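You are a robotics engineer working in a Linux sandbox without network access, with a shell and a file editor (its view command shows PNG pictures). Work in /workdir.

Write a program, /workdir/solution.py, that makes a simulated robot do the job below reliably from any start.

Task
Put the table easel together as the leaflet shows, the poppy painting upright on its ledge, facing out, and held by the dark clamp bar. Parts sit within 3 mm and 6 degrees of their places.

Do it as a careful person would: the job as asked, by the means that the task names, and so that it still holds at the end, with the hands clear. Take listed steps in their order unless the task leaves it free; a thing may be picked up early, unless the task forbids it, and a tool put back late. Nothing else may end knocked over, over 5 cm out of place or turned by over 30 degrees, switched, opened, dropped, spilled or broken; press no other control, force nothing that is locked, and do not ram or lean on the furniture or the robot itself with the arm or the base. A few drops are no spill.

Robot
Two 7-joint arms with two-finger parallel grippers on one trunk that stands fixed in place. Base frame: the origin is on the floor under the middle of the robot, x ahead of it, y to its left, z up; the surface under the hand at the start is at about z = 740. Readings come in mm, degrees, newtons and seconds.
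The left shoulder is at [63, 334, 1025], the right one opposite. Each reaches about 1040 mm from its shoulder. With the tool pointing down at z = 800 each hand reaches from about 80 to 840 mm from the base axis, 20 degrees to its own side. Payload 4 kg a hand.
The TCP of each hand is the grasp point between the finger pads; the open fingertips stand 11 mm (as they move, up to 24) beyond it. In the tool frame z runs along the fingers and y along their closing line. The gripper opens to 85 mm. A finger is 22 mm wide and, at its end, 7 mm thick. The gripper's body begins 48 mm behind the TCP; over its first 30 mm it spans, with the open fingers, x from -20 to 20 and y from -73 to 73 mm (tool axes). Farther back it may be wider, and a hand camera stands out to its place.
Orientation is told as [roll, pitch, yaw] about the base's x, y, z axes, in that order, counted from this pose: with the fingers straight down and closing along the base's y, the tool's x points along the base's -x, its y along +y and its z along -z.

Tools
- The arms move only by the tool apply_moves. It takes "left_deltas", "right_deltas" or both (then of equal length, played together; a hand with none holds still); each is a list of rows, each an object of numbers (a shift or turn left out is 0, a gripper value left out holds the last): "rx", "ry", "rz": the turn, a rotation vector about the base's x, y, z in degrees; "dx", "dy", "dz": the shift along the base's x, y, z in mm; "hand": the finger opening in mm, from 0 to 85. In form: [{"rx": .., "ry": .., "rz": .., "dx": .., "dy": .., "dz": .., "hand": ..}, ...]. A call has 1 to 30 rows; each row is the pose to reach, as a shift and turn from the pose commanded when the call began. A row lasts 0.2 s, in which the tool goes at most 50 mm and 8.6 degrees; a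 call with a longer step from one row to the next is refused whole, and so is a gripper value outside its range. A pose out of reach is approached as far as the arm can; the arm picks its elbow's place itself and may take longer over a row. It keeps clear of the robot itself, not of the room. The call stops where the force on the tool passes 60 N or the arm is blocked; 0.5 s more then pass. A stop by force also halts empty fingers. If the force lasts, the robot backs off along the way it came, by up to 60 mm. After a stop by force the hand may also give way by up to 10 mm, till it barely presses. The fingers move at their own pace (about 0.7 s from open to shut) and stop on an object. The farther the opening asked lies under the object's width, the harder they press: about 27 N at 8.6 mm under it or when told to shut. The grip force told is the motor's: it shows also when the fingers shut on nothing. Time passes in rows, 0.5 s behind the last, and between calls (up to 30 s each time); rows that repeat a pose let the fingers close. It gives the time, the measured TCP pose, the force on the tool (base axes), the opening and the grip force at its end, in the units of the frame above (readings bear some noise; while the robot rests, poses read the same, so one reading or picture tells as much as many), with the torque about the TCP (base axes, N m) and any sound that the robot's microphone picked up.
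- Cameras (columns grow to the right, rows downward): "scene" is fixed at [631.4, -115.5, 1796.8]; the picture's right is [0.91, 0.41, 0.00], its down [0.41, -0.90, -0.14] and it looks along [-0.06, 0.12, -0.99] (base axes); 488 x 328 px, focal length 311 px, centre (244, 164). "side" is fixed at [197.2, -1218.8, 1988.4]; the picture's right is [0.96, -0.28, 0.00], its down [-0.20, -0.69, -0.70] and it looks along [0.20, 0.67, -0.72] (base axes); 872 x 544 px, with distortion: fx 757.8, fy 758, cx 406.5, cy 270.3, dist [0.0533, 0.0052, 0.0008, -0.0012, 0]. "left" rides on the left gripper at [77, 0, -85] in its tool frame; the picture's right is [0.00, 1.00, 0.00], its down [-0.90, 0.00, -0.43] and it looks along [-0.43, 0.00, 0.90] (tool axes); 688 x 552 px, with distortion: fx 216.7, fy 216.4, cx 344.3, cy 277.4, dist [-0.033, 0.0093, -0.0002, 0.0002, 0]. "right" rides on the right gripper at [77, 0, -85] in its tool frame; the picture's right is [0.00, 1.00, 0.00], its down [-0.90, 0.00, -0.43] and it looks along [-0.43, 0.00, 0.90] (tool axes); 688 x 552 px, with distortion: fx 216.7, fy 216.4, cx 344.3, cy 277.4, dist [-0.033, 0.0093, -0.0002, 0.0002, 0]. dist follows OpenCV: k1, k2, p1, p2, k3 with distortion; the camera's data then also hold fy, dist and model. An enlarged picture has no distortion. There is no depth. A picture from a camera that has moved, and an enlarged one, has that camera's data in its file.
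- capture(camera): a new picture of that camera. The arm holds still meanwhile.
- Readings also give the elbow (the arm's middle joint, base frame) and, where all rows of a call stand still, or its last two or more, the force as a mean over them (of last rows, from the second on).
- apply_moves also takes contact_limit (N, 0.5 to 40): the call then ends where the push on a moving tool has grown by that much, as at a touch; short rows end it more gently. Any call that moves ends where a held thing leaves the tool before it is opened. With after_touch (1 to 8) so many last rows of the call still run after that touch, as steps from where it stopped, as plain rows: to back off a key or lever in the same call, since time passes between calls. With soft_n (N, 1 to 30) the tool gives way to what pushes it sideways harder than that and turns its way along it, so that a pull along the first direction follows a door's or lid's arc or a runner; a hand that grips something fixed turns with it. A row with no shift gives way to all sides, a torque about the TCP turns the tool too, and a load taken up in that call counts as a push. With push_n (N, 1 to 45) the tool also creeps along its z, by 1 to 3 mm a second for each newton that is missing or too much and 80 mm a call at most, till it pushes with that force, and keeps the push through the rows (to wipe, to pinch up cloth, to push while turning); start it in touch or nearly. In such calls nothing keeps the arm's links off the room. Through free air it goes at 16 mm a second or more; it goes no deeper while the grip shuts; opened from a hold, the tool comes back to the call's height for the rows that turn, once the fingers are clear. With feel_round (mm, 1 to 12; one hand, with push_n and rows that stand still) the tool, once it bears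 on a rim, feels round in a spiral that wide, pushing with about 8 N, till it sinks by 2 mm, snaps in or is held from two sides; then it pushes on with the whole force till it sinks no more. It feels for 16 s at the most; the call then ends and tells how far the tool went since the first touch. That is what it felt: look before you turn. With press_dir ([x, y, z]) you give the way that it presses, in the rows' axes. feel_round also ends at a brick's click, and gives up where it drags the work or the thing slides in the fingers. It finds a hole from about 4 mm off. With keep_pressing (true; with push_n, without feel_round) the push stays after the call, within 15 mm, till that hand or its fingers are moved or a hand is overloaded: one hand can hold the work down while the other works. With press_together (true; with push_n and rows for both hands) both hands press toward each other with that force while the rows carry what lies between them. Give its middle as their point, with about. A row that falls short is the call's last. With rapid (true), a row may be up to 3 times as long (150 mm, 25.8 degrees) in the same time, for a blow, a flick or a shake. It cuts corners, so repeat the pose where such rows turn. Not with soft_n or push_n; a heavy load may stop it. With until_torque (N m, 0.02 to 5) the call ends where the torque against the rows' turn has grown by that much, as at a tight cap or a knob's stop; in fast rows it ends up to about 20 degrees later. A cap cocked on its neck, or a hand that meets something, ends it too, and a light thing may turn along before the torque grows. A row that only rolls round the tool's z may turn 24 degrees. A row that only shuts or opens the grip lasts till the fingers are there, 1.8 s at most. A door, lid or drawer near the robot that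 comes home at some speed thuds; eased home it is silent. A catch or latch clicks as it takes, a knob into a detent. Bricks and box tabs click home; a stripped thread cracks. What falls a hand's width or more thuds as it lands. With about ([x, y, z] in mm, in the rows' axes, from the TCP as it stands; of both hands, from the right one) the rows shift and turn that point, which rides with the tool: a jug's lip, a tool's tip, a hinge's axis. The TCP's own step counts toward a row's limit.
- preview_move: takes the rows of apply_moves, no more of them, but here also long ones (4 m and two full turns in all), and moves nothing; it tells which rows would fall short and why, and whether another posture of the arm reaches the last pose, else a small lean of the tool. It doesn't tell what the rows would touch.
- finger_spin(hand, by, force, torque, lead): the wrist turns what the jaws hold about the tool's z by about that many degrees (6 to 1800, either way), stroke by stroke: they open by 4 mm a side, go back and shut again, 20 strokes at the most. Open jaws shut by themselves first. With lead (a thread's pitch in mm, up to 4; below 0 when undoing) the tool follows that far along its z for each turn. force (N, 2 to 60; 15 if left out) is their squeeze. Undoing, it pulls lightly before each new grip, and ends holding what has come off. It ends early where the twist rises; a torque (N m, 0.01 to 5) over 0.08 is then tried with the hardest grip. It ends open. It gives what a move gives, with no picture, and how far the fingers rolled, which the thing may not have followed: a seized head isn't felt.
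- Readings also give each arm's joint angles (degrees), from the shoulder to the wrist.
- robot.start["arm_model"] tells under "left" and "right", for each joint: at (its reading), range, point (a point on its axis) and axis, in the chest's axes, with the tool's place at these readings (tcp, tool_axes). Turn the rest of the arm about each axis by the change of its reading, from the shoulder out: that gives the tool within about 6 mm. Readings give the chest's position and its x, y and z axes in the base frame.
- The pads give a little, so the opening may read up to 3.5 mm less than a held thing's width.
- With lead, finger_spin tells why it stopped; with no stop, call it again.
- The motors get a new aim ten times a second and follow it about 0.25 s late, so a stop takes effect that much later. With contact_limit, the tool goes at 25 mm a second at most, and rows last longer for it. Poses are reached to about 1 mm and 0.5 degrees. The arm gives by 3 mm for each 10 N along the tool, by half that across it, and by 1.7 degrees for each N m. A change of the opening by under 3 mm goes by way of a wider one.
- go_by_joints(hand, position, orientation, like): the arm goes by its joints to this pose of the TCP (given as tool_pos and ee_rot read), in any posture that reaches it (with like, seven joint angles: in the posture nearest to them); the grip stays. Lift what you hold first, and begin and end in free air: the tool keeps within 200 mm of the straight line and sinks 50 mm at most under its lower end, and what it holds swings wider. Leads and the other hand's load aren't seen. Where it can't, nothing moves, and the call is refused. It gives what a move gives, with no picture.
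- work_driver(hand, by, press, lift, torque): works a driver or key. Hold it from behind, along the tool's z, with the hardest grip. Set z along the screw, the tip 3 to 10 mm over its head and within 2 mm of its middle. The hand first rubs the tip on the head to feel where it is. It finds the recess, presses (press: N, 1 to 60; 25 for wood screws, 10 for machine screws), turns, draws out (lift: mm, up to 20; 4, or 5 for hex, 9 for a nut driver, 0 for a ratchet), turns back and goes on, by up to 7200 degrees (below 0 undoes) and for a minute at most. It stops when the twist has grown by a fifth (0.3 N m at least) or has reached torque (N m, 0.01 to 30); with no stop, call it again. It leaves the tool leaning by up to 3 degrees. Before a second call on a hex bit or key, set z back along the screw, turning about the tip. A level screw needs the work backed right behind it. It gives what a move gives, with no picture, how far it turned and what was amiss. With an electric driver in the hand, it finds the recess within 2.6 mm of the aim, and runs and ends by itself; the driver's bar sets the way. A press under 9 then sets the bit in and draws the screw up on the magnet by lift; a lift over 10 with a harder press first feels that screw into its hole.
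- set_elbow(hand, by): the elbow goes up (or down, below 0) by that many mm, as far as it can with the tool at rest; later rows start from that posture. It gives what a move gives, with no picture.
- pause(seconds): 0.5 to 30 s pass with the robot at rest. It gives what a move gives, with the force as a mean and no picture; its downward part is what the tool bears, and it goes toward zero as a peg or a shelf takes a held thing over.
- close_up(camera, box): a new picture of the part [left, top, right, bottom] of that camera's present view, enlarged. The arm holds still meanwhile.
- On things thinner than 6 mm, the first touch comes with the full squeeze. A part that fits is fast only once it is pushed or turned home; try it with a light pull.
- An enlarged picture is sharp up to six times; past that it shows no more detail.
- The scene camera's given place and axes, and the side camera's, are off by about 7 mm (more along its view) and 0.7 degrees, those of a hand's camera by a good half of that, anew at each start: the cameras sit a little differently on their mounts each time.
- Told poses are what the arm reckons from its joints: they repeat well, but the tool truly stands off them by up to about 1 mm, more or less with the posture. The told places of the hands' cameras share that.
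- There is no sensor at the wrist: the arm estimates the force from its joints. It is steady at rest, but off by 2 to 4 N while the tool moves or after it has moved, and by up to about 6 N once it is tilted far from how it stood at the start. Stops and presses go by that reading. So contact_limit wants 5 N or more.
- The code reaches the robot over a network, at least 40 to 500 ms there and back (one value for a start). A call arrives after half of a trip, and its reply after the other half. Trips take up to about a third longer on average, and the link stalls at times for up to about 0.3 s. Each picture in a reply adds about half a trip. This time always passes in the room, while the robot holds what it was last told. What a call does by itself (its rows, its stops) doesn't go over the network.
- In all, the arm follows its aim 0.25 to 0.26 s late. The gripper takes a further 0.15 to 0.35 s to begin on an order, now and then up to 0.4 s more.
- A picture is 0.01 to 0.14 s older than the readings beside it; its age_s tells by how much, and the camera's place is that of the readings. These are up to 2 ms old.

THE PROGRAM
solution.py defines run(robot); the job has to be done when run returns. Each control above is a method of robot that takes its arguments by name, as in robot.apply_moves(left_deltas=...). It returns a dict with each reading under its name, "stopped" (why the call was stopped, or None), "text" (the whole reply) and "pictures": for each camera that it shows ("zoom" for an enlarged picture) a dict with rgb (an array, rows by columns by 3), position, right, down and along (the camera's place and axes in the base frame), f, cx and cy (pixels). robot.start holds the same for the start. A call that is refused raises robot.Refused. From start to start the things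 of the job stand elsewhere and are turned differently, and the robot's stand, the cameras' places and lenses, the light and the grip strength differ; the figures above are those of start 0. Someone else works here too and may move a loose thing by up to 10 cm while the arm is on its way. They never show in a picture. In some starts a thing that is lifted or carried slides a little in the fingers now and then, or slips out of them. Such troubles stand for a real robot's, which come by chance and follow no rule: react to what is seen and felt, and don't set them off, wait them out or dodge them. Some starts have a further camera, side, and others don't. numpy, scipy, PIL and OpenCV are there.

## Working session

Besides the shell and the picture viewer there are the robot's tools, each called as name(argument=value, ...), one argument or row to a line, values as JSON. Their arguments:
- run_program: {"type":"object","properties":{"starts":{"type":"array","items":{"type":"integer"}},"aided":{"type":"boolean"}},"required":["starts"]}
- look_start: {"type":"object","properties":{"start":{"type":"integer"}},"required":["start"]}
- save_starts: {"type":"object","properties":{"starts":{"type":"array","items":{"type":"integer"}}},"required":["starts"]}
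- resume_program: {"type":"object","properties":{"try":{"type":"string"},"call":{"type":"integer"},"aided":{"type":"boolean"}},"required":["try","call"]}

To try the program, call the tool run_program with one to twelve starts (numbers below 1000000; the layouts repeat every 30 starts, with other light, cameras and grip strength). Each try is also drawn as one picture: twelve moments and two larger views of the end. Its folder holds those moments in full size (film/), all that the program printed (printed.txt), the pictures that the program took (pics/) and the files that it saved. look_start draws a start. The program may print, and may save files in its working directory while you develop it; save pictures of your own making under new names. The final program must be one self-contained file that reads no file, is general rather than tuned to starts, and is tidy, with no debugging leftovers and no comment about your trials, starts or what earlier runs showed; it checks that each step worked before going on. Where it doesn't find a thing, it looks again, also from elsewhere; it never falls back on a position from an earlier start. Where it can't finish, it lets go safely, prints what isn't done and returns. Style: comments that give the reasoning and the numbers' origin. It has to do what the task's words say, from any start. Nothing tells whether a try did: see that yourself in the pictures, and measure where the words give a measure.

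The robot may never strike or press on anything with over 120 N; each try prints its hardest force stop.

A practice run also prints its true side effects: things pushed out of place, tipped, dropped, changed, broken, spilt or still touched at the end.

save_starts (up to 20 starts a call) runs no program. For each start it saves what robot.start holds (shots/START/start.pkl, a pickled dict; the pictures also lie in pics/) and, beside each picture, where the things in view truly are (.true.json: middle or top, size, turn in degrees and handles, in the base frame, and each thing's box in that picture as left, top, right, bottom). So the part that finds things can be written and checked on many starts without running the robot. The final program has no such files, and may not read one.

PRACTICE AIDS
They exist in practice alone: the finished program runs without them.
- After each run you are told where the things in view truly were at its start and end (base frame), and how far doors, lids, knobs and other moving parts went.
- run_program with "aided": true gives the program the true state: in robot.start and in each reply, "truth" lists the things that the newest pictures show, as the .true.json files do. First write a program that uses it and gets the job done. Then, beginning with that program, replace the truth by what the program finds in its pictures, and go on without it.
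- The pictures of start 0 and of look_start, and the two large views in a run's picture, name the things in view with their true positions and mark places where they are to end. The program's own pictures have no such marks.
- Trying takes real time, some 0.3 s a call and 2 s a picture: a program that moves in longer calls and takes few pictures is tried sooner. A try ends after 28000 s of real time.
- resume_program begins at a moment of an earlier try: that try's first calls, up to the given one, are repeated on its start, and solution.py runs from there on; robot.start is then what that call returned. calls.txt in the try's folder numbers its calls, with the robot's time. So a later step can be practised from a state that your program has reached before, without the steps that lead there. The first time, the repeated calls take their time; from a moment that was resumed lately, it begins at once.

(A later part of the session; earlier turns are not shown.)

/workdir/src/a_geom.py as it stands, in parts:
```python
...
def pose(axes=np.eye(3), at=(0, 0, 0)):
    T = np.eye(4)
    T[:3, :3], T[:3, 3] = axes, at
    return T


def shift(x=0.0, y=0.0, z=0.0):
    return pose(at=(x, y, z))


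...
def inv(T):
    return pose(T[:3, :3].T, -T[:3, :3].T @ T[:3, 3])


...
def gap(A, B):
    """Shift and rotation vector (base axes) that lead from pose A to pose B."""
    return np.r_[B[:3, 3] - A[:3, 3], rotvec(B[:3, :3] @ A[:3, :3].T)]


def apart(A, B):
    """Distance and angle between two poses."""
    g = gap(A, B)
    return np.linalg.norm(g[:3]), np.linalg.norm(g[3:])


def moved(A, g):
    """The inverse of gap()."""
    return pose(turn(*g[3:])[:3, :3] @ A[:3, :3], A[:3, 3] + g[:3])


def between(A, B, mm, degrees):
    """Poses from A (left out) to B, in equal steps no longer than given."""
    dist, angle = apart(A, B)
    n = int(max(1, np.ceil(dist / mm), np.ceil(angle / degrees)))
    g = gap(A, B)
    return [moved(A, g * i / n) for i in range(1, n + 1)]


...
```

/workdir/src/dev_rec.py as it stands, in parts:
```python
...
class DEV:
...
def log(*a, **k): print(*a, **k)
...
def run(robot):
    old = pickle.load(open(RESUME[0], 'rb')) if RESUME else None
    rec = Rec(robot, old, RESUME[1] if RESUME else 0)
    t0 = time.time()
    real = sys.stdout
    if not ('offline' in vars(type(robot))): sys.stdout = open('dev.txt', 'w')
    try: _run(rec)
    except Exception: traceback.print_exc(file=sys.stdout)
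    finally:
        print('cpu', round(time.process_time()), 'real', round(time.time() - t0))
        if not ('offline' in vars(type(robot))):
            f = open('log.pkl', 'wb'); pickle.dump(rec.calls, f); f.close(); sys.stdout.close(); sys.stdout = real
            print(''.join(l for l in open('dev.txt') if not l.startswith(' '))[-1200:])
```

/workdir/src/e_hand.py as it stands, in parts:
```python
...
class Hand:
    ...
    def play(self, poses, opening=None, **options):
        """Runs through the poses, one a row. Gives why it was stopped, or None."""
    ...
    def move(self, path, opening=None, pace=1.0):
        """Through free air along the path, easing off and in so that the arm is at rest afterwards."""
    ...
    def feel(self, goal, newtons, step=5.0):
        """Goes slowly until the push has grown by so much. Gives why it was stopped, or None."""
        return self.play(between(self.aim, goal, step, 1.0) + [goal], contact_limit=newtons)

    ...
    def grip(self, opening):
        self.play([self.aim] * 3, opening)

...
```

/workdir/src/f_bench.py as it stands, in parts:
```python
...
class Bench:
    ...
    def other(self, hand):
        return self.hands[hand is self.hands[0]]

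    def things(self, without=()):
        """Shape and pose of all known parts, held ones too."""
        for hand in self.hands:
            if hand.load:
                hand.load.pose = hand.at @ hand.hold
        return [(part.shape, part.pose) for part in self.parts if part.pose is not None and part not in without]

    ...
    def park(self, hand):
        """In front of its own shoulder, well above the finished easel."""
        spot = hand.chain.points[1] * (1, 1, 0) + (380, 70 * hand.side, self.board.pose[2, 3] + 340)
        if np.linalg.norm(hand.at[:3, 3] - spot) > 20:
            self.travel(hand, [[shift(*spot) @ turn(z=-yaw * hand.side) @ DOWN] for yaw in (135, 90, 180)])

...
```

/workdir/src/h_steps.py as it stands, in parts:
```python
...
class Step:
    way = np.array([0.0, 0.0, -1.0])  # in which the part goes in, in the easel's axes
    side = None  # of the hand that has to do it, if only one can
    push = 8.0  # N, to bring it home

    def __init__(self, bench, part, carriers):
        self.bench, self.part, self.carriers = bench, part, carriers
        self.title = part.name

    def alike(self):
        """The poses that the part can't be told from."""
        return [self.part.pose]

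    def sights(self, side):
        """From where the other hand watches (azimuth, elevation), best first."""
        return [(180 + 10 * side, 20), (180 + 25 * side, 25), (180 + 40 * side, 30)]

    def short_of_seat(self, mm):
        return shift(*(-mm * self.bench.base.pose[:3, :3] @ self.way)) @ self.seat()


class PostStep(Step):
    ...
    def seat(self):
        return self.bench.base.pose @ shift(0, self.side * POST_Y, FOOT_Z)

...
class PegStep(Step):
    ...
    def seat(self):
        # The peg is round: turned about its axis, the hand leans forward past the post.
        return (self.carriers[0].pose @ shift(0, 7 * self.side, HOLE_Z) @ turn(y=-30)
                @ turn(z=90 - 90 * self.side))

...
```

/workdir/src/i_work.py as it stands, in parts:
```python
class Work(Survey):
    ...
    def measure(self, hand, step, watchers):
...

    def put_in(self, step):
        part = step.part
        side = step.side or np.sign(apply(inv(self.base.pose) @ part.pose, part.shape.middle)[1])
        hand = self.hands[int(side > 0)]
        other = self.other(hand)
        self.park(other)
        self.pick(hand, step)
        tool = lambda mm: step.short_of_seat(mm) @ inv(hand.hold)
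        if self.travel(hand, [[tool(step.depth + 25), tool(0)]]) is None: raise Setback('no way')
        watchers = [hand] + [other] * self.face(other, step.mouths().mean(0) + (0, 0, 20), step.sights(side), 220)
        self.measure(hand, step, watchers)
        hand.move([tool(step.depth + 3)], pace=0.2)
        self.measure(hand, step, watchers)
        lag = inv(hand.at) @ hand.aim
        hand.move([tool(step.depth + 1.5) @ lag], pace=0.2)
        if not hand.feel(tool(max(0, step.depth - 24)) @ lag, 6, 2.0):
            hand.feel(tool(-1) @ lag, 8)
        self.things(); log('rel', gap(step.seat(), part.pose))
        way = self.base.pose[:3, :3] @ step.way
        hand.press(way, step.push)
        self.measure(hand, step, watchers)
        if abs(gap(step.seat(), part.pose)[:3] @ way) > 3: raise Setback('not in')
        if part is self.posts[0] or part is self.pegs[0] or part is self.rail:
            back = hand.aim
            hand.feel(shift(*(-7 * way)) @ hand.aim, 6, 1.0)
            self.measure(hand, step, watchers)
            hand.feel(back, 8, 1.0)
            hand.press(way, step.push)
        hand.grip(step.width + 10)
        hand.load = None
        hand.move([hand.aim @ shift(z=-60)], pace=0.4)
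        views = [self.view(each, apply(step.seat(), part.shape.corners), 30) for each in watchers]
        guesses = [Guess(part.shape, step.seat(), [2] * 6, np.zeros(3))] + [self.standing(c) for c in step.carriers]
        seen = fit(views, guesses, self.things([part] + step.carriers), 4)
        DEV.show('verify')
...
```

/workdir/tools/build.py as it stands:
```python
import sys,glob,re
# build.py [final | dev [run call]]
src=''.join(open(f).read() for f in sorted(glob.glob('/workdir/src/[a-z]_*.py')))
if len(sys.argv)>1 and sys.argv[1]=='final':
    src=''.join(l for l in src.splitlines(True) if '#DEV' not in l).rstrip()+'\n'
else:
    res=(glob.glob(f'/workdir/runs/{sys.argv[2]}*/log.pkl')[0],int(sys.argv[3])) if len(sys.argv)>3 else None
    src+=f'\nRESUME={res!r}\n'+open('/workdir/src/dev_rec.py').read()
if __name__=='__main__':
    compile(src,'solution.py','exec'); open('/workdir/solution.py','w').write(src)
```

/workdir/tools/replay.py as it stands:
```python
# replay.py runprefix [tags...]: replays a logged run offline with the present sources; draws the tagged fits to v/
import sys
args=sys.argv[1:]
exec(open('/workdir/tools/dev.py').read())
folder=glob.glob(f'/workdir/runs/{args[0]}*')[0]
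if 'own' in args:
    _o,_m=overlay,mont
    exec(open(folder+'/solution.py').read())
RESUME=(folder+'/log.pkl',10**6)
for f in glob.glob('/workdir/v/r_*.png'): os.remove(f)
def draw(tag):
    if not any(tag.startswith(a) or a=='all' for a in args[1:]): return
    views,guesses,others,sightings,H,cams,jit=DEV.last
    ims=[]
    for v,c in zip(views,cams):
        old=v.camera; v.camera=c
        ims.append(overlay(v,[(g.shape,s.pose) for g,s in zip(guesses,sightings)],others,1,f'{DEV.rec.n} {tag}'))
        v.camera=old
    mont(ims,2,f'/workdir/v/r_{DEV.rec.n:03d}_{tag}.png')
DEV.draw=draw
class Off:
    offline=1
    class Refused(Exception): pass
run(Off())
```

resume_program(
  try="012_start0",
  call=42,
  aided=true,
)

```text
start 0: the program ran to its end; ended at 229 s after 38 calls; force stops 0; side effects: easel post right is still touched; picture: runs/013_start0/film.png
truly, at the start (base frame, mm): easel post middle [470.0, 219.0, 763.0], turned 89.0 degrees; easel peg middle [465.0, 16.0, 755.0], turned -164.0 degrees; easel post middle [470.0, -289.0, 763.0], turned 91.0 degrees; easel peg middle [465.0, -86.0, 755.0], turned -164.0 degrees; easel ledge middle [542.0, 220.0, 770.0], turned -90.0 degrees; poppy painting middle [615.0, -275.0, 808.0], turned -90.0 degrees; dark clamp bar middle [674.0, 299.0, 762.0], turned 18.0 degrees; easel top rail middle [530.0, -285.0, 763.0], turned -90.0 degrees; easel base middle [575.0, -35.0, 767.0], turned -90.0 degrees; table easel drawing board middle [570.0, -35.0, 751.0], turned -90.0 degrees; table easel leaflet middle [890.0, -113.0, 873.0], turned -78.0 degrees
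truly, at the end (base frame, mm): easel post middle [575.0, 26.0, 881.0], turned 90.0 degrees; easel peg middle [465.0, 16.0, 755.0], turned -164.0 degrees; easel post middle [575.0, -94.0, 895.0], turned 89.0 degrees; easel peg middle [465.0, -86.0, 755.0], turned -164.0 degrees; easel ledge middle [542.0, 220.0, 770.0], turned -90.0 degrees; poppy painting middle [615.0, -275.0, 808.0], turned -90.0 degrees; dark clamp bar middle [674.0, 299.0, 762.0], turned 18.0 degrees; easel top rail middle [530.0, -285.0, 763.0], turned -90.0 degrees; easel base middle [575.0, -35.0, 767.0], turned -90.0 degrees; table easel drawing board middle [570.0, -35.0, 751.0], turned -90.0 degrees; table easel leaflet middle [890.0, -113.0, 873.0], turned -78.0 degrees
.14  0.29  0.43]
post [470.79 219.74 762.95] [  -2.51 -126.06 -126.25] (0.96, 483) err [ 0.79  0.74 -0.05]
painting [ 615.21 -275.12  809.19] [ 0.12 -0.03  0.02] (0.93, 396) err [ 0.21 -0.12  1.19]
clamp bar [675.24 299.96 762.23] [ -7.68   9.13 107.46] (0.99, 578) err [1.24 0.96 0.23]
top rail [ 530.19 -284.87  763.56] [   0.66    0.36 -179.92] (0.99, 426) err [0.19 0.13 0.56]
peg [464.57  17.13 753.57] [-0.62  2.68 -1.17] (0.94, 188) err [-0.43  1.13 -1.43]
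peg [464.91 -86.04 754.08] [ -3.98  -2.13 178.56] (0.89, 182) err [-0.09 -0.04 -0.92]
grasp left post 24 34 2.1066657355365237 5 4
post [470.73 220.77 762.79] [  -2.42 -125.9  -126.39] (1.0, 182) err [ 0.73  1.77 -0.21]
rel [-0.06 -0.08  0.27  0.08  0.19  0.11]
post [575.13  25.62 882.24] [-0.06 -0.09  0.15] (1.0, 234) err [0.13 0.62 1.24]
base [575.21 -34.86 767.58] [ 0.02 -0.08  0.06] (0.95, 602) err [0.21 0.14 0.58]
DONE left post 56 [ 0.17  0.35  0.64 -0.08 -0.01  0.09]
grasp right post 36 34 2.730914080702785 5 1
post [ 469.78 -289.64  763.06] [   1.98 -126.57  126.31] (1.0, 166) err [-0.22 -0.64  0.06]
rel [-0.24 -0.07 22.36 -0.21 -0.01  0.01]
Traceback (most recent call last):
<run_path>.Setback: not in
cpu 51 real 146
```

```bash
cd /workdir && grep -v cand runs/013*/dev.txt | sed -n '/#42/,$p' | cut -c1-220; python3 tools/replay.py 013 measure verify pick > /tmp/o.txt; ls v
```

```text
   #42 t=133.7 l apply [575.1, 39.1, 846.6] [0.0, -59.7, -89.0] F [0.6, -0.4, 7.1] o 19.9 26.7 J [4, 54, 2, 93, -76, 64, -36] {'contact_limit': 8}
rel [-0.06 -0.08  0.27  0.08  0.19  0.11]
   #43 t=165.9 l apply [575.3, 39.5, 846.3] [0.6, -60.5, -89.8] F [0.6, -1.3, 5.6] o 19.9 26.2 J [3, 55, 1, 93, -76, 65, -35] {'contact_limit': 15.0} stopped in row 7 (left hand): the force on the tool changed by as much
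  moved post [-0.26  1.3   0.5   0.88  0.02  0.49] post [575.    25.27 882.5 ] [ 0.19 -0.18  0.37] (0.98, 158) err [0.   0.27 1.5 ]
  moved base [-0.02 -0.29  0.09  0.04  0.02  0.01] base [575.13 -34.93 767.89] [ 0.06 -0.06  0.07] (0.94, 507) err [0.13 0.07 0.89]
  rel [ 0.34  0.6   0.54  0.12 -0.12  0.3 ]
   #47 t=169.8 l apply [575.5, 39.5, 853.2] [0.6, -60.6, -89.7] F [1.2, -1.1, 3.3] o 19.9 26.9 J [3, 54, 2, 93, -76, 65, -36] {'contact_limit': 6}
  moved post [-0.11  0.14 -0.02 -0.03  0.02  0.08] post [575.16  25.53 889.4 ] [ 0.06 -0.16  0.55] (1.0, 150) err [0.16 0.53 1.4 ]
  moved base [ 0.17  0.05 -0.03  0.    0.01  0.  ] base [575.29 -34.88 767.86] [ 0.06 -0.06  0.07] (0.94, 550) err [0.29 0.12 0.86]
  rel [ 0.29  0.54  7.47 -0.01 -0.1   0.48]
   #51 t=173.7 l apply [575.3, 39.4, 846.2] [0.6, -60.6, -89.8] F [1.3, -1.2, 5.3] o 19.9 26.7 J [3, 55, 1, 93, -76, 64, -35] {'contact_limit': 8}
   #52 t=175.8 l apply [575.3, 39.0, 845.9] [0.7, -61.1, -90.0] F [0.6, -1.0, 4.9] o 19.9 26.6 J [3, 55, 1, 92, -76, 65, -34] {'contact_limit': 15.0} stopped in row 7 (left hand): the force on the tool changed by as much
   #53 t=177.8 l apply [575.4, 39.1, 845.9] [0.7, -61.2, -90.0] F [0.7, -1.2, 4.2] o 30.0 0.1 J [3, 55, 1, 92, -76, 65, -34] 
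   #54 t=180.1 l apply [574.9, 91.5, 874.6] [0.7, -61.2, -90.0] F [0.6, -1.1, 3.4] o 30.0 0.1 J [-1, 52, 3, 93, -72, 70, -36] 
post [575.13  25.62 882.24] [-0.06 -0.09  0.15] (1.0, 234) err [0.13 0.62 1.24]
base [575.21 -34.86 767.58] [ 0.02 -0.08  0.06] (0.95, 602) err [0.21 0.14 0.58]
DONE left post 56 [ 0.17  0.35  0.64 -0.08 -0.01  0.09]
   #57 t=185.0 l apply [444.0, 404.6, 1088.2] [0.1, 0.0, -134.9] F [0.2, 0.2, -0.9] o 30.0 0.2 J [4, 10, 19, 87, -3, 82, -29] 
grasp right post 36 34 2.730914080702785 5 1
   #58 t=191.3 r apply [471.6, -300.7, 818.4] [-2.2, 45.1, -91.6] F [2.4, -2.9, -0.4] o 33.5 0.0 J [-61, 70, -66, 102, 22, 49, 86] 
post [ 469.78 -289.64  763.06] [   1.98 -126.57  126.31] (1.0, 166) err [-0.22 -0.64  0.06]
   #60 t=193.3 r apply [471.3, -284.4, 799.9] [-2.2, 45.1, -91.6] F [2.7, -1.3, 1.5] o 33.5 0.0 J [-59, 71, -64, 104, 23, 45, 85] 
   #61 t=195.7 r apply [470.8, -259.5, 775.9] [-2.2, 45.1, -91.7] F [2.6, -3.0, 0.2] o 33.5 0.1 J [-55, 73, -62, 106, 24, 39, 83] {'contact_limit': 8}
   #62 t=197.4 r apply [470.9, -259.6, 776.0] [-2.2, 45.1, -91.6] F [1.7, 0.0, -1.2] o 19.9 27.1 J [-55, 73, -62, 106, 24, 39, 83] 
   #63 t=199.8 r apply [470.7, -259.7, 815.7] [-2.2, 45.1, -91.6] F [1.3, -2.5, -2.0] o 19.9 26.6 J [-57, 69, -65, 106, 22, 43, 82] 
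   #64 t=206.7 r apply [542.0, -155.3, 909.5] [-39.7, -23.0, 155.4] F [1.0, -1.8, -2.8] o 19.9 26.0 J [-28, 46, -39, 95, -24, 48, -17] 
   #65 t=210.6 r apply [575.1, -107.5, 910.1] [-0.2, -45.3, 90.7] F [-0.3, -0.6, -0.8] o 19.9 26.8 J [-13, 44, -23, 89, -37, 52, -68] 
   #66 t=215.2 l apply [399.9, -113.1, 838.2] [21.7, 0.1, -110.1] F [-0.9, 0.0, -0.3] o 30.0 0.1 J [71, 38, 18, 101, 5, 25, -133] 
  moved post [-0.4  -0.46  1.07  0.59  0.19  1.77] post [575.05 -96.65 941.4 ] [ 0.89 -0.02  2.26] (0.99, 126) err [ 0.05 -2.65  1.4 ]
  moved base [ 0.23 -1.05  0.5   0.01  0.01 -0.11] base [575.44 -35.91 768.09] [ 0.03 -0.08 -0.05] (0.96, 513) err [ 0.44 -0.91  1.09]
  rel [-0.36  1.26 59.36  0.86  0.06  2.31]
   #70 t=218.8 r apply [574.9, -107.5, 887.5] [-0.1, -44.8, 88.6] F [3.5, -0.9, 0.7] o 19.9 26.9 J [-13, 46, -23, 91, -38, 48, -66] 
  moved post [-0.15  0.07  0.17 -0.22  0.21  0.42] post [575.53 -95.92 918.78] [0.18 0.33 0.72] (0.99, 176) err [ 0.53 -1.92  1.78]
  moved base [-0.27  0.03  0.16  0.05  0.    0.04] base [575.17 -35.9  768.24] [ 0.08 -0.07 -0.01] (0.96, 431) err [ 0.17 -0.9   1.24]
  rel [-0.4   0.36 36.62  0.1   0.41  0.73]
   #74 t=221.6 r apply [574.9, -107.0, 887.2] [-0.8, -44.5, 88.3] F [3.6, -2.0, -1.3] o 19.9 27.1 J [-13, 45, -23, 92, -39, 46, -66] 
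   #75 t=224.1 r apply [574.2, -107.4, 873.3] [-0.7, -44.5, 88.3] F [3.2, -2.1, -4.1] o 19.9 26.6 J [-13, 47, -23, 93, -39, 45, -65] {'contact_limit': 6} stopped in row 9 (right hand): the force on the tool changed by as
rel [-0.24 -0.07 22.36 -0.21 -0.01  0.01]
   #76 t=226.2 r apply [574.2, -107.7, 864.7] [-0.7, -44.6, 88.3] F [0.0, -1.4, 2.8] o 19.9 26.9 J [-14, 48, -23, 93, -40, 44, -64] {'contact_limit': 15.0}
   #77 t=227.4 r apply [574.5, -107.4, 864.6] [-0.5, -44.5, 88.2] F [-0.2, -2.7, -1.5] o 19.9 26.7 J [-13, 48, -23, 93, -39, 45, -64] 
  moved post [ 0.23 -0.15 -0.59 -0.4  -0.25  0.95] post [574.78 -94.9  895.23] [-0.53 -0.19  0.99] (0.91, 147) err [-0.22 -0.9   0.23]
  moved base [ 0.21  0.3   0.28  0.1  -0.08  0.01] base [575.35 -35.64 768.53] [ 0.18 -0.15  0.  ] (0.94, 487) err [ 0.35 -0.64  1.53]
  rel [-0.18 -0.51 12.89 -0.71 -0.04  0.98]
Traceback (most recent call last):
  File "solution.py", line 1208, in run
    try: _run(rec)
         ~~~~^^^^^
  File "solution.py", line 1149, in run
    w.put_in(step)
    ~~~~~~~~^^^^^^
  File "solution.py", line 1124, in put_in
    if abs(gap(step.seat(), part.pose)[:3] @ way) > 3: raise Setback('not in')
                                                       ^^^^^^^^^^^^^^^^^^^^^^^
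<run_path>.Setback: not in
cpu 51 real 146
a.png
b.png
c.png
r_025_pick.png
r_035_measure.png
r_039_measure.png
r_046_measure.png
r_050_measure.png
r_056_verify.png
r_059_pick.png
r_069_measure.png
r_073_measure.png
r_080_measure.png
```

View /workdir/v/r_073_measure.png

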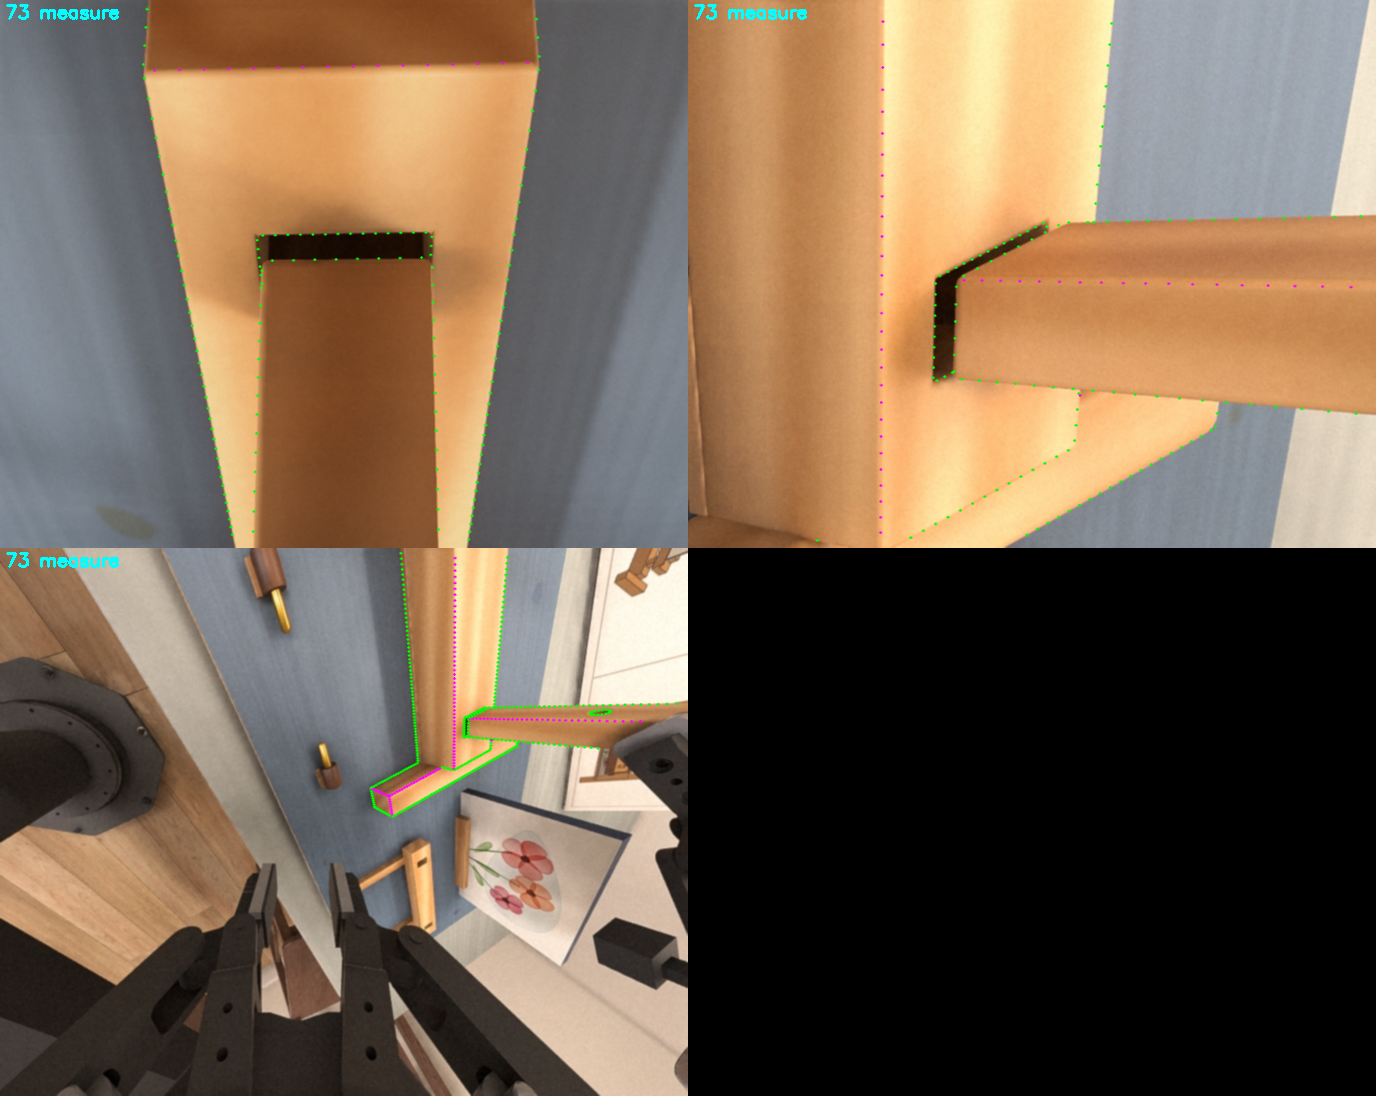

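```bash
cd /workdir && python3 - <<'E'
p='src/i_work.py'; s=open(p).read()
s=s.replace('''        self.things(); log('rel', gap(step.seat(), part.pose))
''','''        for _ in range(3):
            if apart(hand.at, tool(0))[0] > 2: hand.feel(tool(-1) @ lag, 10)
        self.things(); log('rel', gap(step.seat(), part.pose))
''')
s=s.replace('''        self.park(other)
''','''        self.park(other)
        if DEV.rec.n > 70: other.grip(85)
''')
open(p,'w').write(s)
E
python3 tools/build.py dev 013 75; head -3 runs/013*/calls.txt; tail -3 runs/013*/calls.txt
```

```text
1 9.1 s apply_moves
2 16.0 s apply_moves
3 18.7 s apply_moves
78 227.6 s close_up
79 228.0 s close_up
80 228.4 s close_up
```

resume_program(
  try="013_start0",
  call=75,
  aided=true,
)

```text
start 0: the program ran to its end; ended at 261 s after 7 calls; force stops 0; side effects: easel post right is still touched; picture: runs/014_start0/film.png
truly, at the start (base frame, mm): easel post middle [470.0, 219.0, 763.0], turned 89.0 degrees; easel peg middle [465.0, 16.0, 755.0], turned -164.0 degrees; easel post middle [470.0, -289.0, 763.0], turned 91.0 degrees; easel peg middle [465.0, -86.0, 755.0], turned -164.0 degrees; easel ledge middle [542.0, 220.0, 770.0], turned -90.0 degrees; poppy painting middle [615.0, -275.0, 808.0], turned -90.0 degrees; dark clamp bar middle [674.0, 299.0, 762.0], turned 18.0 degrees; easel top rail middle [530.0, -285.0, 763.0], turned -90.0 degrees; easel base middle [575.0, -35.0, 767.0], turned -90.0 degrees; table easel drawing board middle [570.0, -35.0, 751.0], turned -90.0 degrees; table easel leaflet middle [890.0, -113.0, 873.0], turned -78.0 degrees
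truly, at the end (base frame, mm): easel post middle [575.0, 25.0, 881.0], turned 90.0 degrees; easel peg middle [465.0, 16.0, 755.0], turned -164.0 degrees; easel post middle [576.0, -86.0, 914.0], turned 87.0 degrees; easel peg middle [465.0, -86.0, 755.0], turned -164.0 degrees; easel ledge middle [542.0, 220.0, 770.0], turned -90.0 degrees; poppy painting middle [615.0, -275.0, 808.0], turned -90.0 degrees; dark clamp bar middle [674.0, 299.0, 762.0], turned 17.0 degrees; easel top rail middle [530.0, -285.0, 763.0], turned -90.0 degrees; easel base middle [575.0, -35.0, 767.0], turned -90.0 degrees; table easel drawing board middle [570.0, -35.0, 751.0], turned -90.0 degrees; table easel leaflet middle [890.0, -113.0, 873.0], turned -78.0 degrees
0.14  0.29  0.43]
post [470.79 219.74 762.95] [  -2.51 -126.06 -126.25] (0.96, 483) err [ 0.79  0.74 -0.05]
painting [ 615.21 -275.12  809.19] [ 0.12 -0.03  0.02] (0.93, 396) err [ 0.21 -0.12  1.19]
clamp bar [675.24 299.96 762.23] [ -7.68   9.13 107.46] (0.99, 578) err [1.24 0.96 0.23]
top rail [ 530.19 -284.87  763.56] [   0.66    0.36 -179.92] (0.99, 426) err [0.19 0.13 0.56]
peg [464.57  17.13 753.57] [-0.62  2.68 -1.17] (0.94, 188) err [-0.43  1.13 -1.43]
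peg [464.91 -86.04 754.08] [ -3.98  -2.13 178.56] (0.89, 182) err [-0.09 -0.04 -0.92]
grasp left post 24 34 2.1066657355365237 5 4
post [470.73 220.77 762.79] [  -2.42 -125.9  -126.39] (1.0, 182) err [ 0.73  1.77 -0.21]
rel [-0.06 -0.08  0.27  0.08  0.19  0.11]
post [575.13  25.62 882.24] [-0.06 -0.09  0.15] (1.0, 234) err [0.13 0.62 1.24]
base [575.21 -34.86 767.58] [ 0.02 -0.08  0.06] (0.95, 602) err [0.21 0.14 0.58]
DONE left post 56 [ 0.17  0.35  0.64 -0.08 -0.01  0.09]
grasp right post 36 34 2.730914080702785 5 1
post [ 469.78 -289.64  763.06] [   1.98 -126.57  126.31] (1.0, 166) err [-0.22 -0.64  0.06]
rel [ 0.88 -0.32 33.42 -0.41 -0.08 -0.06]
Traceback (most recent call last):
<run_path>.Setback: not in
cpu 53 real 83
```

```bash
cd /workdir && grep -v cand runs/014*/dev.txt | sed -n '/#74/,$p' | cut -c1-220 | head -12
```

```text
   #74 t=221.6 r apply [574.9, -107.0, 887.2] [-0.8, -44.5, 88.3] F [3.6, -2.0, -1.3] o 19.9 27.1 J [-13, 45, -23, 92, -39, 46, -66] 
   #75 t=224.1 r apply [574.2, -107.4, 873.3] [-0.7, -44.5, 88.3] F [3.2, -2.1, -4.1] o 19.9 26.6 J [-13, 47, -23, 93, -39, 45, -65] {'contact_limit': 6} stopped in row 9 (right hand): the force on the tool changed by as
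   #76 t=254.9 r apply [575.0, -107.5, 884.8] [-0.8, -44.2, 88.3] F [1.7, -0.5, 0.3] o 19.9 27.3 J [-14, 45, -24, 92, -38, 46, -67] {'contact_limit': 10} stopped in row 3 (right hand): the force on the tool changed by as
   #77 t=256.3 r apply [574.8, -107.0, 884.6] [-0.8, -44.2, 88.3] F [0.9, -1.1, -2.4] o 19.9 26.9 J [-14, 45, -24, 92, -38, 46, -67] {'contact_limit': 10} stopped in row 3 (right hand): the force on the tool changed by a
   #78 t=257.7 r apply [575.2, -107.3, 884.4] [-0.8, -44.3, 88.3] F [0.6, -1.0, -1.3] o 19.9 26.7 J [-14, 46, -24, 92, -38, 46, -67] {'contact_limit': 10} stopped in row 3 (right hand): the force on the tool changed by a
rel [ 0.88 -0.32 33.42 -0.41 -0.08 -0.06]
   #79 t=259.9 r apply [574.8, -106.3, 884.1] [-1.1, -44.9, 88.3] F [1.6, -1.8, 1.6] o 19.9 26.7 J [-14, 46, -25, 93, -39, 45, -66] {'contact_limit': 15.0} stopped in row 7 (right hand): the force on the tool changed by 
  moved post [-1.07  1.15 -0.65  2.66  0.65 -0.62] post [575.6  -99.62 914.59] [ 2.92  0.28 -0.92] (0.57, 143) err [ -0.4  -13.62   0.59]
  moved base [ 0.08  0.14  0.17 -0.02 -0.05 -0.02] base [575.23 -35.76 768.42] [ 0.05 -0.12 -0.02] (0.83, 411) err [ 0.23 -0.76  1.42]
  rel [-0.21  2.69 32.4   2.86  0.4  -0.89]
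Traceback (most recent call last):
  File "solution.py", line 1211, in run
```

```bash
cd /workdir && python3 - <<'E'
p='src/i_work.py'; s=open(p).read()
s=s.replace('''    def put_in(self, step):
''','''    def ease_in(self, hand, goal, way):
        """Goes to a goal 2.5 mm past a rim. Where the part bears on the rim instead, it circles till it sinks."""
        across = self.base.pose[:3, 0], np.cross(way, self.base.pose[:3, 0])
        hand.play(between(hand.aim, goal, 2.0, 0.5) + [goal] * 2)
        for lap in range(6):
            log('  lap', lap, gap(hand.at, goal))  #DEV
            if gap(hand.at, goal)[:3] @ way < 1.2:
                return True
            laps = lap + np.arange(1, 13) / 12
            hand.play([shift(*(0.5 * t * (np.cos(2 * np.pi * t) * across[0] + np.sin(2 * np.pi * t) * across[1]))) @ goal
                       for t in laps])
        return False

    def put_in(self, step):
''')
s=s.replace('''        lag = inv(hand.at) @ hand.aim
''','''        lag = inv(hand.at) @ hand.aim
        if DEV.rec.n > 70:
            other.grip(85)
            for off in ((0.7, 0), (0, 0.7), (-0.7, -0.7), (0.7, -0.7), (-1, 0.6), (0, -1.2), (1.2, 1.0), (0, 0), (0, 0), (0, 0)):
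                lag = inv(hand.at) @ hand.aim
                O = shift(*off)
                hand.move([O @ tool(step.depth + 1.5) @ lag], pace=0.2)
                n = DEV.rec.n
                ok = self.ease_in(hand, O @ tool(step.depth - 2.5) @ lag, np.array([0, 0, -1.0]))
                log('TEST', off, ok, DEV.rec.n - n - 1)
                hand.move([shift(z=5.5) @ hand.aim, tool(step.depth + 3)], pace=0.2)
                self.measure(hand, step, watchers)
            1/0
''')
open(p,'w').write(s)
p='/workdir/src/dev_rec.py'; s=open(p).read()
s=s.replace("[-1200:]","[-600:]")
open(p,'w').write(s)
E
python3 tools/build.py dev 013 73
```

```text
(no output)
```

resume_program(
  try="013_start0",
  call=73,
  aided=true,
)

```text
start 0: the program ran to its end; ended at 377 s after 80 calls; force stops 0; side effects: easel post right is still touched; picture: runs/015_start0/film.png
truly, at the start (base frame, mm): easel post middle [470.0, 219.0, 763.0], turned 89.0 degrees; easel peg middle [465.0, 16.0, 755.0], turned -164.0 degrees; easel post middle [470.0, -289.0, 763.0], turned 91.0 degrees; easel peg middle [465.0, -86.0, 755.0], turned -164.0 degrees; easel ledge middle [542.0, 220.0, 770.0], turned -90.0 degrees; poppy painting middle [615.0, -275.0, 808.0], turned -90.0 degrees; dark clamp bar middle [674.0, 299.0, 762.0], turned 18.0 degrees; easel top rail middle [530.0, -285.0, 763.0], turned -90.0 degrees; easel base middle [575.0, -35.0, 767.0], turned -90.0 degrees; table easel drawing board middle [570.0, -35.0, 751.0], turned -90.0 degrees; table easel leaflet middle [890.0, -113.0, 873.0], turned -78.0 degrees
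truly, at the end (base frame, mm): easel post middle [580.0, 18.0, 881.0], turned 89.0 degrees; easel peg middle [465.0, 16.0, 755.0], turned -164.0 degrees; easel post middle [577.0, -101.0, 918.0], turned 88.0 degrees; easel peg middle [465.0, -86.0, 755.0], turned -164.0 degrees; easel ledge middle [543.0, 220.0, 770.0], turned -90.0 degrees; poppy painting middle [615.0, -275.0, 808.0], turned -90.0 degrees; dark clamp bar middle [674.0, 300.0, 762.0], turned 17.0 degrees; easel top rail middle [530.0, -285.0, 763.0], turned -90.0 degrees; easel base middle [579.0, -42.0, 767.0], turned -91.0 degrees; table easel drawing board middle [570.0, -35.0, 751.0], turned -90.0 degrees; table easel leaflet middle [890.0, -113.0, 873.0], turned -78.0 degrees
 err [0.13 0.62 1.24]
base [575.21 -34.86 767.58] [ 0.02 -0.08  0.06] (0.95, 602) err [0.21 0.14 0.58]
DONE left post 56 [ 0.17  0.35  0.64 -0.08 -0.01  0.09]
grasp right post 36 34 2.730914080702785 5 1
post [ 469.78 -289.64  763.06] [   1.98 -126.57  126.31] (1.0, 166) err [-0.22 -0.64  0.06]
TEST (0.7, 0) False 6
TEST (0, 0.7) True 4
TEST (-0.7, -0.7) True 0
TEST (0.7, -0.7) True 1
TEST (-1, 0.6) True 0
TEST (0, -1.2) True 2
TEST (1.2, 1.0) False 6
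TEST (0, 0) True 0
TEST (0, 0) True 0
TEST (0, 0) True 0
Traceback (most recent call last):
ZeroDivisionError: division by zero
cpu 47 real 207
```

```bash
cd /workdir && grep -v cand runs/015*/dev.txt | sed -n '/#74/,$p' | grep -E "lap|TEST|moved post" | cut -c1-120 
```

```text
  lap 0 [-0.65 -0.32 -2.68 -0.25  0.11 -0.08]
  lap 1 [-0.65 -0.42 -2.58 -0.35  0.18 -0.11]
  lap 2 [-1.05 -0.42 -2.58 -0.45  0.04 -0.15]
  lap 3 [-1.35 -0.32 -2.48 -0.45  0.04 -0.15]
  lap 4 [-1.85 -0.62 -2.48 -0.46 -0.1  -0.29]
  lap 5 [-1.95 -0.92 -2.58 -0.37 -0.39 -0.37]
TEST (0.7, 0) False 6
  moved post [-0.43 -1.46 -0.07 -0.92  0.27 -0.54] post [575.32 -95.52 919.34] [-0.55  0.31 -0.2 ] (1.0, 176) err [ 0.32
  lap 0 [-0.26  0.54 -1.31 -0.32 -0.26 -0.22]
  lap 1 [-0.56  0.24 -1.41 -0.12 -0.41 -0.16]
  lap 2 [-0.66  0.14 -1.41 -0.12 -0.41 -0.16]
  lap 3 [-0.66  0.24 -1.31 -0.12 -0.48 -0.23]
  lap 4 [-0.66 -0.06  0.29 -0.12 -0.41 -0.46]
TEST (0, 0.7) True 4
  moved post [-0.24 -0.38 -0.45 -0.11  0.16  0.16] post [576.55 -96.53 919.29] [0.23 0.25 0.35] (0.99, 176) err [ 0.55 -
  lap 0 [-0.53 -0.64  0.21 -0.11  0.08 -0.55]
TEST (-0.7, -0.7) True 0
  moved post [ 0.21  0.    0.65 -0.05  0.06 -0.19] post [576.44 -97.72 919.78] [ 0.38 -0.12  0.23] (1.0, 174) err [ 0.44
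  lap 0 [ 0.12 -0.42 -1.31 -0.54 -0.45 -0.43]
  lap 1 [-0.38 -0.52 -0.31 -0.45 -0.73 -0.42]
TEST (0.7, -0.7) True 1
  moved post [-0.23  0.06 -0.66  0.19  0.01  0.15] post [576.71 -98.02 919.46] [ 0.27 -0.04  0.15] (0.99, 176) err [ 0.7
  lap 0 [-1.03  0.42 -0.34  0.05 -0.08 -0.4 ]
TEST (-1, 0.6) True 0
  moved post [ 0.29 -0.1   0.49 -0.15 -0.12 -0.12] post [577.88 -99.69 919.45] [ 0.12 -0.09  0.01] (0.99, 174) err [ 0.8
  lap 0 [-0.55  0.19 -2.88 -0.08 -0.21 -0.41]
  lap 1 [-0.75 -0.11 -2.78  0.02 -0.14 -0.34]
  lap 2 [-0.85 -0.81  0.42 -0.28 -0.34 -0.45]
TEST (0, -1.2) True 2
  moved post [ 0.03  0.13  0.31  0.2   0.05 -0.2 ] post [577.12 -99.97 918.47] [ 0.42  0.17 -0.58] (0.99, 175) err [ 1.1
  lap 0 [ 0.    0.14 -2.29 -0.13  0.15 -0.41]
  lap 1 [-0.5  -0.06 -2.29 -0.13  0.01 -0.45]
  lap 2 [-0.8  -0.16 -2.29 -0.04 -0.06 -0.42]
  lap 3 [-1.   -0.26 -2.29 -0.04 -0.06 -0.42]
  lap 4 [-1.5   0.24 -2.29 -0.24 -0.05 -0.42]
  lap 5 [-1.2  -0.16 -2.29 -0.24 -0.12 -0.5 ]
TEST (1.2, 1.0) False 6
  moved post [-0.37 -2.25 -0.34 -1.65  0.21  0.21] post [576.21 -99.04 918.69] [-1.35 -0.19 -0.44] (0.96, 176) err [ 0.2
  lap 0 [ 0.17 -0.56 -0.1   0.   -0.21 -0.5 ]
TEST (0, 0) True 0
  moved post [ 0.09  0.05  0.22  0.01 -0.02 -0.06] post [ 578.78 -102.89  919.3 ] [ 0.06 -0.16 -0.52] (1.0, 175) err [ 0
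  lap 0 [-0.14  0.35 -1.09 -0.05 -0.09 -0.39]
TEST (0, 0) True 0
  moved post [ 0.03 -0.1  -0.27 -0.06 -0.02 -0.08] post [ 578.57 -103.13  919.3 ] [ 0.31 -0.05 -0.86] (0.98, 175) err [ 
  lap 0 [ 0.04  0.06  0.17 -0.3  -0.24 -0.26]
TEST (0, 0) True 0
  moved post [ 0.09  0.02  0.33  0.02  0.04 -0.08] post [ 578.24 -103.26  919.22] [ 0.33 -0.02 -0.94] (0.98, 175) err [ 
```

```bash
cd /workdir && python3 - <<'E'
p='src/i_work.py'; s=open(p).read()
a=s.index('    def ease_in'); b=s.index('    def put_in')
s=s[:a]+'''    def ease_in(self, hand, step, rim):
        """Brings the part past an edge that it meets rim mm short of its seat. Gives the aim's allowance, or None.

        The base slides under the least drag, so a part that bears on the edge is lifted and tried a
        little to the side. Going 2.5 mm too far presses with 5 N or so.
        """
        way = step.direction()
        across = np.array([self.base.pose[:3, 0], np.cross(way, self.base.pose[:3, 0])])
        # Friction leaves the arm some tenths of a mm off its aim, alike in like moves.
        allowance = gap(hand.at @ hand.hold, hand.aim @ hand.hold)
        for k, aside in enumerate(step.asides):
            allowance[:3] -= allowance[:3] @ way * way
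            aside = np.r_[aside @ across, 0, 0, 0]
            back = [shift(*(-mm * way)) @ hand.aim for mm in (4, 8)] if k else []
            hand.play(back + [moved(step.short_of_seat(rim + mm), allowance + aside) @ inv(hand.hold)
                              for mm in (4, 2, 0.5, -1, -2.5, -2.5)])
            miss = gap(step.short_of_seat(rim), hand.at @ hand.hold)
            log('  peck', k, aside[:3], miss)  #DEV
            if miss[:3] @ way > 1.3:
                return allowance + aside
            allowance -= 0.7 * (miss - aside)
        return None

'''+s[b:]
a=s.index("                lag = inv(hand.at) @ hand.aim\n                O"); b=s.index("                self.measure(hand, step, watchers)\n            1/0")
s=s[:a]+'''                self.base.pose = shift(*off) @ self.base.pose
                n = DEV.rec.n
                ok = self.ease_in(hand, step, step.depth)
                log('TEST', off, ok, DEV.rec.n - n)
                hand.move([shift(z=12) @ hand.aim], pace=0.2)
                hand.move([tool(step.depth + 6)], pace=0.2)
'''+s[b:]
s=s.replace("((0.7, 0), (0, 0.7), (-0.7, -0.7), (0.7, -0.7), (-1, 0.6), (0, -1.2), (1.2, 1.0), (0, 0), (0, 0), (0, 0))","((0,0),(0.7, 0), (0, 0.7), (-0.6, -0.6), (0.6, -0.6), (-0.7, 0), (0, 0), (0, 0), (0, 0),(0,0))")
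open(p,'w').write(s)
p='src/h_steps.py'; s=open(p).read()
s=s.replace('''    def short_of_seat(self, mm):
        return shift(*(-mm * self.bench.base.pose[:3, :3] @ self.way)) @ self.seat()
''','''    def direction(self):
        return self.bench.base.pose[:3, :3] @ self.way

    def short_of_seat(self, mm):
        return shift(*(-mm * self.direction())) @ self.seat()
''')
s=s.replace('''    push = 8.0  # N, to bring it home
''','''    push = 8.0  # N, to bring it home
    # Where to try if it catches (mm, across its way): steps of a little less than the tightest joint's play.
    asides = 0.45 * np.array([(0, 0), (0, 0), (0, 1), (0, -1), (1, 0), (-1, 0), (1, 1), (-1, -1), (1, -1), (-1, 1)])
''')
open(p,'w').write(s)
E
python3 tools/build.py dev 013 73
```

```text
(no output)
```

resume_program(
  try="013_start0",
  call=73,
  aided=true,
)

```text
start 0: the program ran to its end; ended at 392 s after 91 calls; force stops 0; side effects: easel post right is still touched; picture: runs/016_start0/film.png
truly, at the start (base frame, mm): easel post middle [470.0, 219.0, 763.0], turned 89.0 degrees; easel peg middle [465.0, 16.0, 755.0], turned -164.0 degrees; easel post middle [470.0, -289.0, 763.0], turned 91.0 degrees; easel peg middle [465.0, -86.0, 755.0], turned -164.0 degrees; easel ledge middle [542.0, 220.0, 770.0], turned -90.0 degrees; poppy painting middle [615.0, -275.0, 808.0], turned -90.0 degrees; dark clamp bar middle [674.0, 299.0, 762.0], turned 18.0 degrees; easel top rail middle [530.0, -285.0, 763.0], turned -90.0 degrees; easel base middle [575.0, -35.0, 767.0], turned -90.0 degrees; table easel drawing board middle [570.0, -35.0, 751.0], turned -90.0 degrees; table easel leaflet middle [890.0, -113.0, 873.0], turned -78.0 degrees
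truly, at the end (base frame, mm): easel post middle [575.0, 25.0, 881.0], turned 89.0 degrees; easel peg middle [465.0, 16.0, 755.0], turned -164.0 degrees; easel post middle [573.0, -94.0, 920.0], turned 88.0 degrees; easel peg middle [465.0, -86.0, 755.0], turned -164.0 degrees; easel ledge middle [542.0, 220.0, 770.0], turned -90.0 degrees; poppy painting middle [615.0, -275.0, 808.0], turned -90.0 degrees; dark clamp bar middle [674.0, 299.0, 762.0], turned 17.0 degrees; easel top rail middle [530.0, -285.0, 763.0], turned -90.0 degrees; easel base middle [574.0, -35.0, 767.0], turned -91.0 degrees; table easel drawing board middle [570.0, -35.0, 751.0], turned -90.0 degrees; table easel leaflet middle [890.0, -113.0, 873.0], turned -78.0 degrees
0.06]
TEST (0, 0) None 10
TEST (0.7, 0) [-0.51 -0.84 -0.   -0.19 -0.11 -0.27] 10
TEST (0, 0.7) [-0.37 -0.4  -0.   -0.23 -0.08 -0.36] 3
TEST (-0.6, -0.6) [-1.   -0.05 -0.   -0.03 -0.01  0.09] 1
TEST (0.6, -0.6) [-0.54 -0.36 -0.   -0.41  0.1  -0.27] 4
TEST (-0.7, 0) [ 0.03 -0.55 -0.   -0.27 -0.21 -0.31] 1
TEST (0, 0) [-0.08 -0.27 -0.   -0.06 -0.26 -0.14] 1
TEST (0, 0) [-0.59  0.12 -0.   -0.31  0.04 -0.19] 8
TEST (0, 0) [ 0.3  -0.62 -0.   -0.06 -0.15 -0.18] 1
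TEST (0, 0) [-0.02  0.13  0.    0.05 -0.11 -0.2 ] 1
Traceback (most recent call last):
ZeroDivisionError: division by zero
cpu 45 real 230
```

```bash
cd /workdir && grep -v cand runs/016*/dev.txt | sed -n '/#74/,$p' | grep -E "peck|TEST|moved post" | cut -c1-75 
```

```text
  peck 0 [0. 0. 0.] [ 1.35  0.08  0.44 -0.32 -0.44 -0.12]
  peck 1 [0. 0. 0.] [-0.25  0.23 -1.1   0.    0.27 -0.11]
  peck 2 [-0.   -0.45 -0.  ] [-0.03  0.15 -1.26  0.19 -0.09  0.34]
  peck 3 [0.   0.45 0.  ] [-0.38 -0.32 -1.18  0.09  0.05 -0.12]
  peck 4 [ 0.45 -0.    0.  ] [ 1.49  0.27  0.42  0.09 -0.16 -0.14]
  peck 5 [-0.45  0.   -0.  ] [-0.86 -0.21 -1.14 -0.2   0.27 -0.11]
  peck 6 [ 0.45 -0.45 -0.  ] [-0.62  0.02 -1.1  -0.01  0.12  0.45]
  peck 7 [-0.45  0.45  0.  ] [-0.68  0.01 -1.1  -0.01  0.05 -0.12]
  peck 8 [0.45 0.45 0.  ] [ 1.17  0.58  0.72  0.09 -0.09 -0.16]
  peck 9 [-0.45 -0.45 -0.  ] [-0.86 -0.22 -0.98  0.09 -0.02 -0.09]
TEST (0, 0) None 10
  moved post [-0.1  -0.2  -0.02 -0.14  0.19 -0.4 ] post [575.31 -96.16 922.
  peck 0 [0. 0. 0.] [-0.48  0.28 -0.81  0.23  0.38  0.16]
  peck 1 [0. 0. 0.] [ 0.77  0.38  0.37  0.12 -0.18 -0.3 ]
  peck 2 [-0.   -0.45 -0.  ] [-0.7  -0.07 -1.15  0.02  0.04  0.21]
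  peck 3 [0.   0.45 0.  ] [ 0.89  0.29  0.57  0.12 -0.18  0.1 ]
  peck 4 [ 0.45 -0.    0.  ] [ 0.79  0.49  0.57  0.12 -0.18  0.1 ]
  peck 5 [-0.45  0.   -0.  ] [-0.99 -0.24 -1.27 -0.07  0.25 -0.18]
  peck 6 [ 0.45 -0.45 -0.  ] [-0.82 -0.07 -1.25  0.03  0.32 -0.11]
  peck 7 [-0.45  0.45  0.  ] [-0.68 -0.22 -1.19 -0.18  0.11 -0.02]
  peck 8 [0.45 0.45 0.  ] [ 1.67  0.44  0.64 -0.09 -0.39 -0.01]
  peck 9 [-0.45 -0.45 -0.  ] [-0.72 -0.11 -1.43  0.12 -0.11  0.07]
TEST (0.7, 0) [-0.51 -0.84 -0.   -0.19 -0.11 -0.27] 10
  moved post [-0.23  0.16 -0.22  0.13  0.24 -0.11] post [575.81 -96.88 922.
  peck 0 [0. 0. 0.] [-0.15 -0.32 -1.02 -0.07  0.09  0.48]
  peck 1 [0. 0. 0.] [-0.15 -0.23 -0.92 -0.07  0.09 -0.02]
  peck 2 [-0.   -0.45 -0.  ] [-0.44 -0.6  -1.44 -0.17  0.02  0.01]
TEST (0, 0.7) [-0.37 -0.4  -0.   -0.23 -0.08 -0.36] 3
  moved post [ 0.07 -0.13 -0.23 -0.06 -0.1   0.03] post [575.34 -95.75 922.
  peck 0 [0. 0. 0.] [ 0.15  0.55 -1.8   0.45 -0.06  0.44]
TEST (-0.6, -0.6) [-1.   -0.05 -0.   -0.03 -0.01  0.09] 1
  moved post [ 0.03 -0.15  0.28  0.02 -0.08 -0.11] post [573.99 -96.75 922.
  peck 0 [0. 0. 0.] [-0.54 -0.04 -0.84  0.16  0.07 -0.03]
  peck 1 [0. 0. 0.] [ 0.96 -0.7   0.12 -0.04 -0.21 -0.11]
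  peck 2 [-0.   -0.45 -0.  ] [ 0.36 -0.4  -0.08 -0.04 -0.21 -0.11]
  peck 3 [0.   0.45 0.  ] [-1.24  0.16 -1.5  -0.13  0.43 -0.08]
TEST (0.6, -0.6) [-0.54 -0.36 -0.   -0.41  0.1  -0.27] 4
  moved post [ 0.12  0.06  0.31 -0.1   0.05 -0.16] post [575.61 -96.72 922.
  peck 0 [0. 0. 0.] [ 0.33 -0.33 -2.94 -0.05 -0.38  0.2 ]
TEST (-0.7, 0) [ 0.03 -0.55 -0.   -0.27 -0.21 -0.31] 1
  moved post [ 0.02  0.03 -0.15  0.11 -0.05 -0.05] post [574.12 -96.48 922.
  peck 0 [0. 0. 0.] [ 0.04  0.17 -2.4  -0.04 -0.07  0.3 ]
TEST (0, 0) [-0.08 -0.27 -0.   -0.06 -0.26 -0.14] 1
  moved post [-0.15 -0.02 -0.02 -0.09  0.    0.01] post [574.17 -96.1  922.
  peck 0 [0. 0. 0.] [-0.15  0.   -1.24  0.36 -0.07  0.16]
  peck 1 [0. 0. 0.] [ 0.58  0.07 -0.96 -0.24 -0.27 -0.25]
  peck 2 [-0.   -0.45 -0.  ] [ 0.14 -0.2  -1.11  0.06  0.22  0.25]
  peck 3 [0.   0.45 0.  ] [ 0.18 -0.32 -1.17 -0.24 -0.06 -0.04]
  peck 4 [ 0.45 -0.    0.  ] [ 0.14 -0.25 -1.15 -0.14  0.01  0.03]
  peck 5 [-0.45  0.   -0.  ] [-0.17  0.13 -0.76  0.26 -0.14 -0.11]
  peck 6 [ 0.45 -0.45 -0.  ] [ 0.09 -0.14 -1.19  0.16 -0.06 -0.04]
  peck 7 [-0.45  0.45  0.  ] [-0.18 -0.25 -1.45 -0.14  0.01  0.13]
TEST (0, 0) [-0.59  0.12 -0.   -0.31  0.04 -0.19] 8
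  moved post [ 0.25 -0.18  0.05 -0.11 -0.03 -0.2 ] post [574.5  -95.92 922.
  peck 0 [0. 0. 0.] [-0.17 -0.35 -2.54 -0.05  0.11  0.1 ]
TEST (0, 0) [ 0.3  -0.62 -0.   -0.06 -0.15 -0.18] 1
  moved post [ 0.01  0.09 -0.04 -0.01  0.01  0.04] post [574.03 -96.32 922.
  peck 0 [0. 0. 0.] [-0.39  0.09 -2.87 -0.05  0.11  0.23]
TEST (0, 0) [-0.02  0.13  0.    0.05 -0.11 -0.2 ] 1
  moved post [ 0.11 -0.17 -0.13  0.08  0.01 -0.06] post [573.85 -96.26 922.
```

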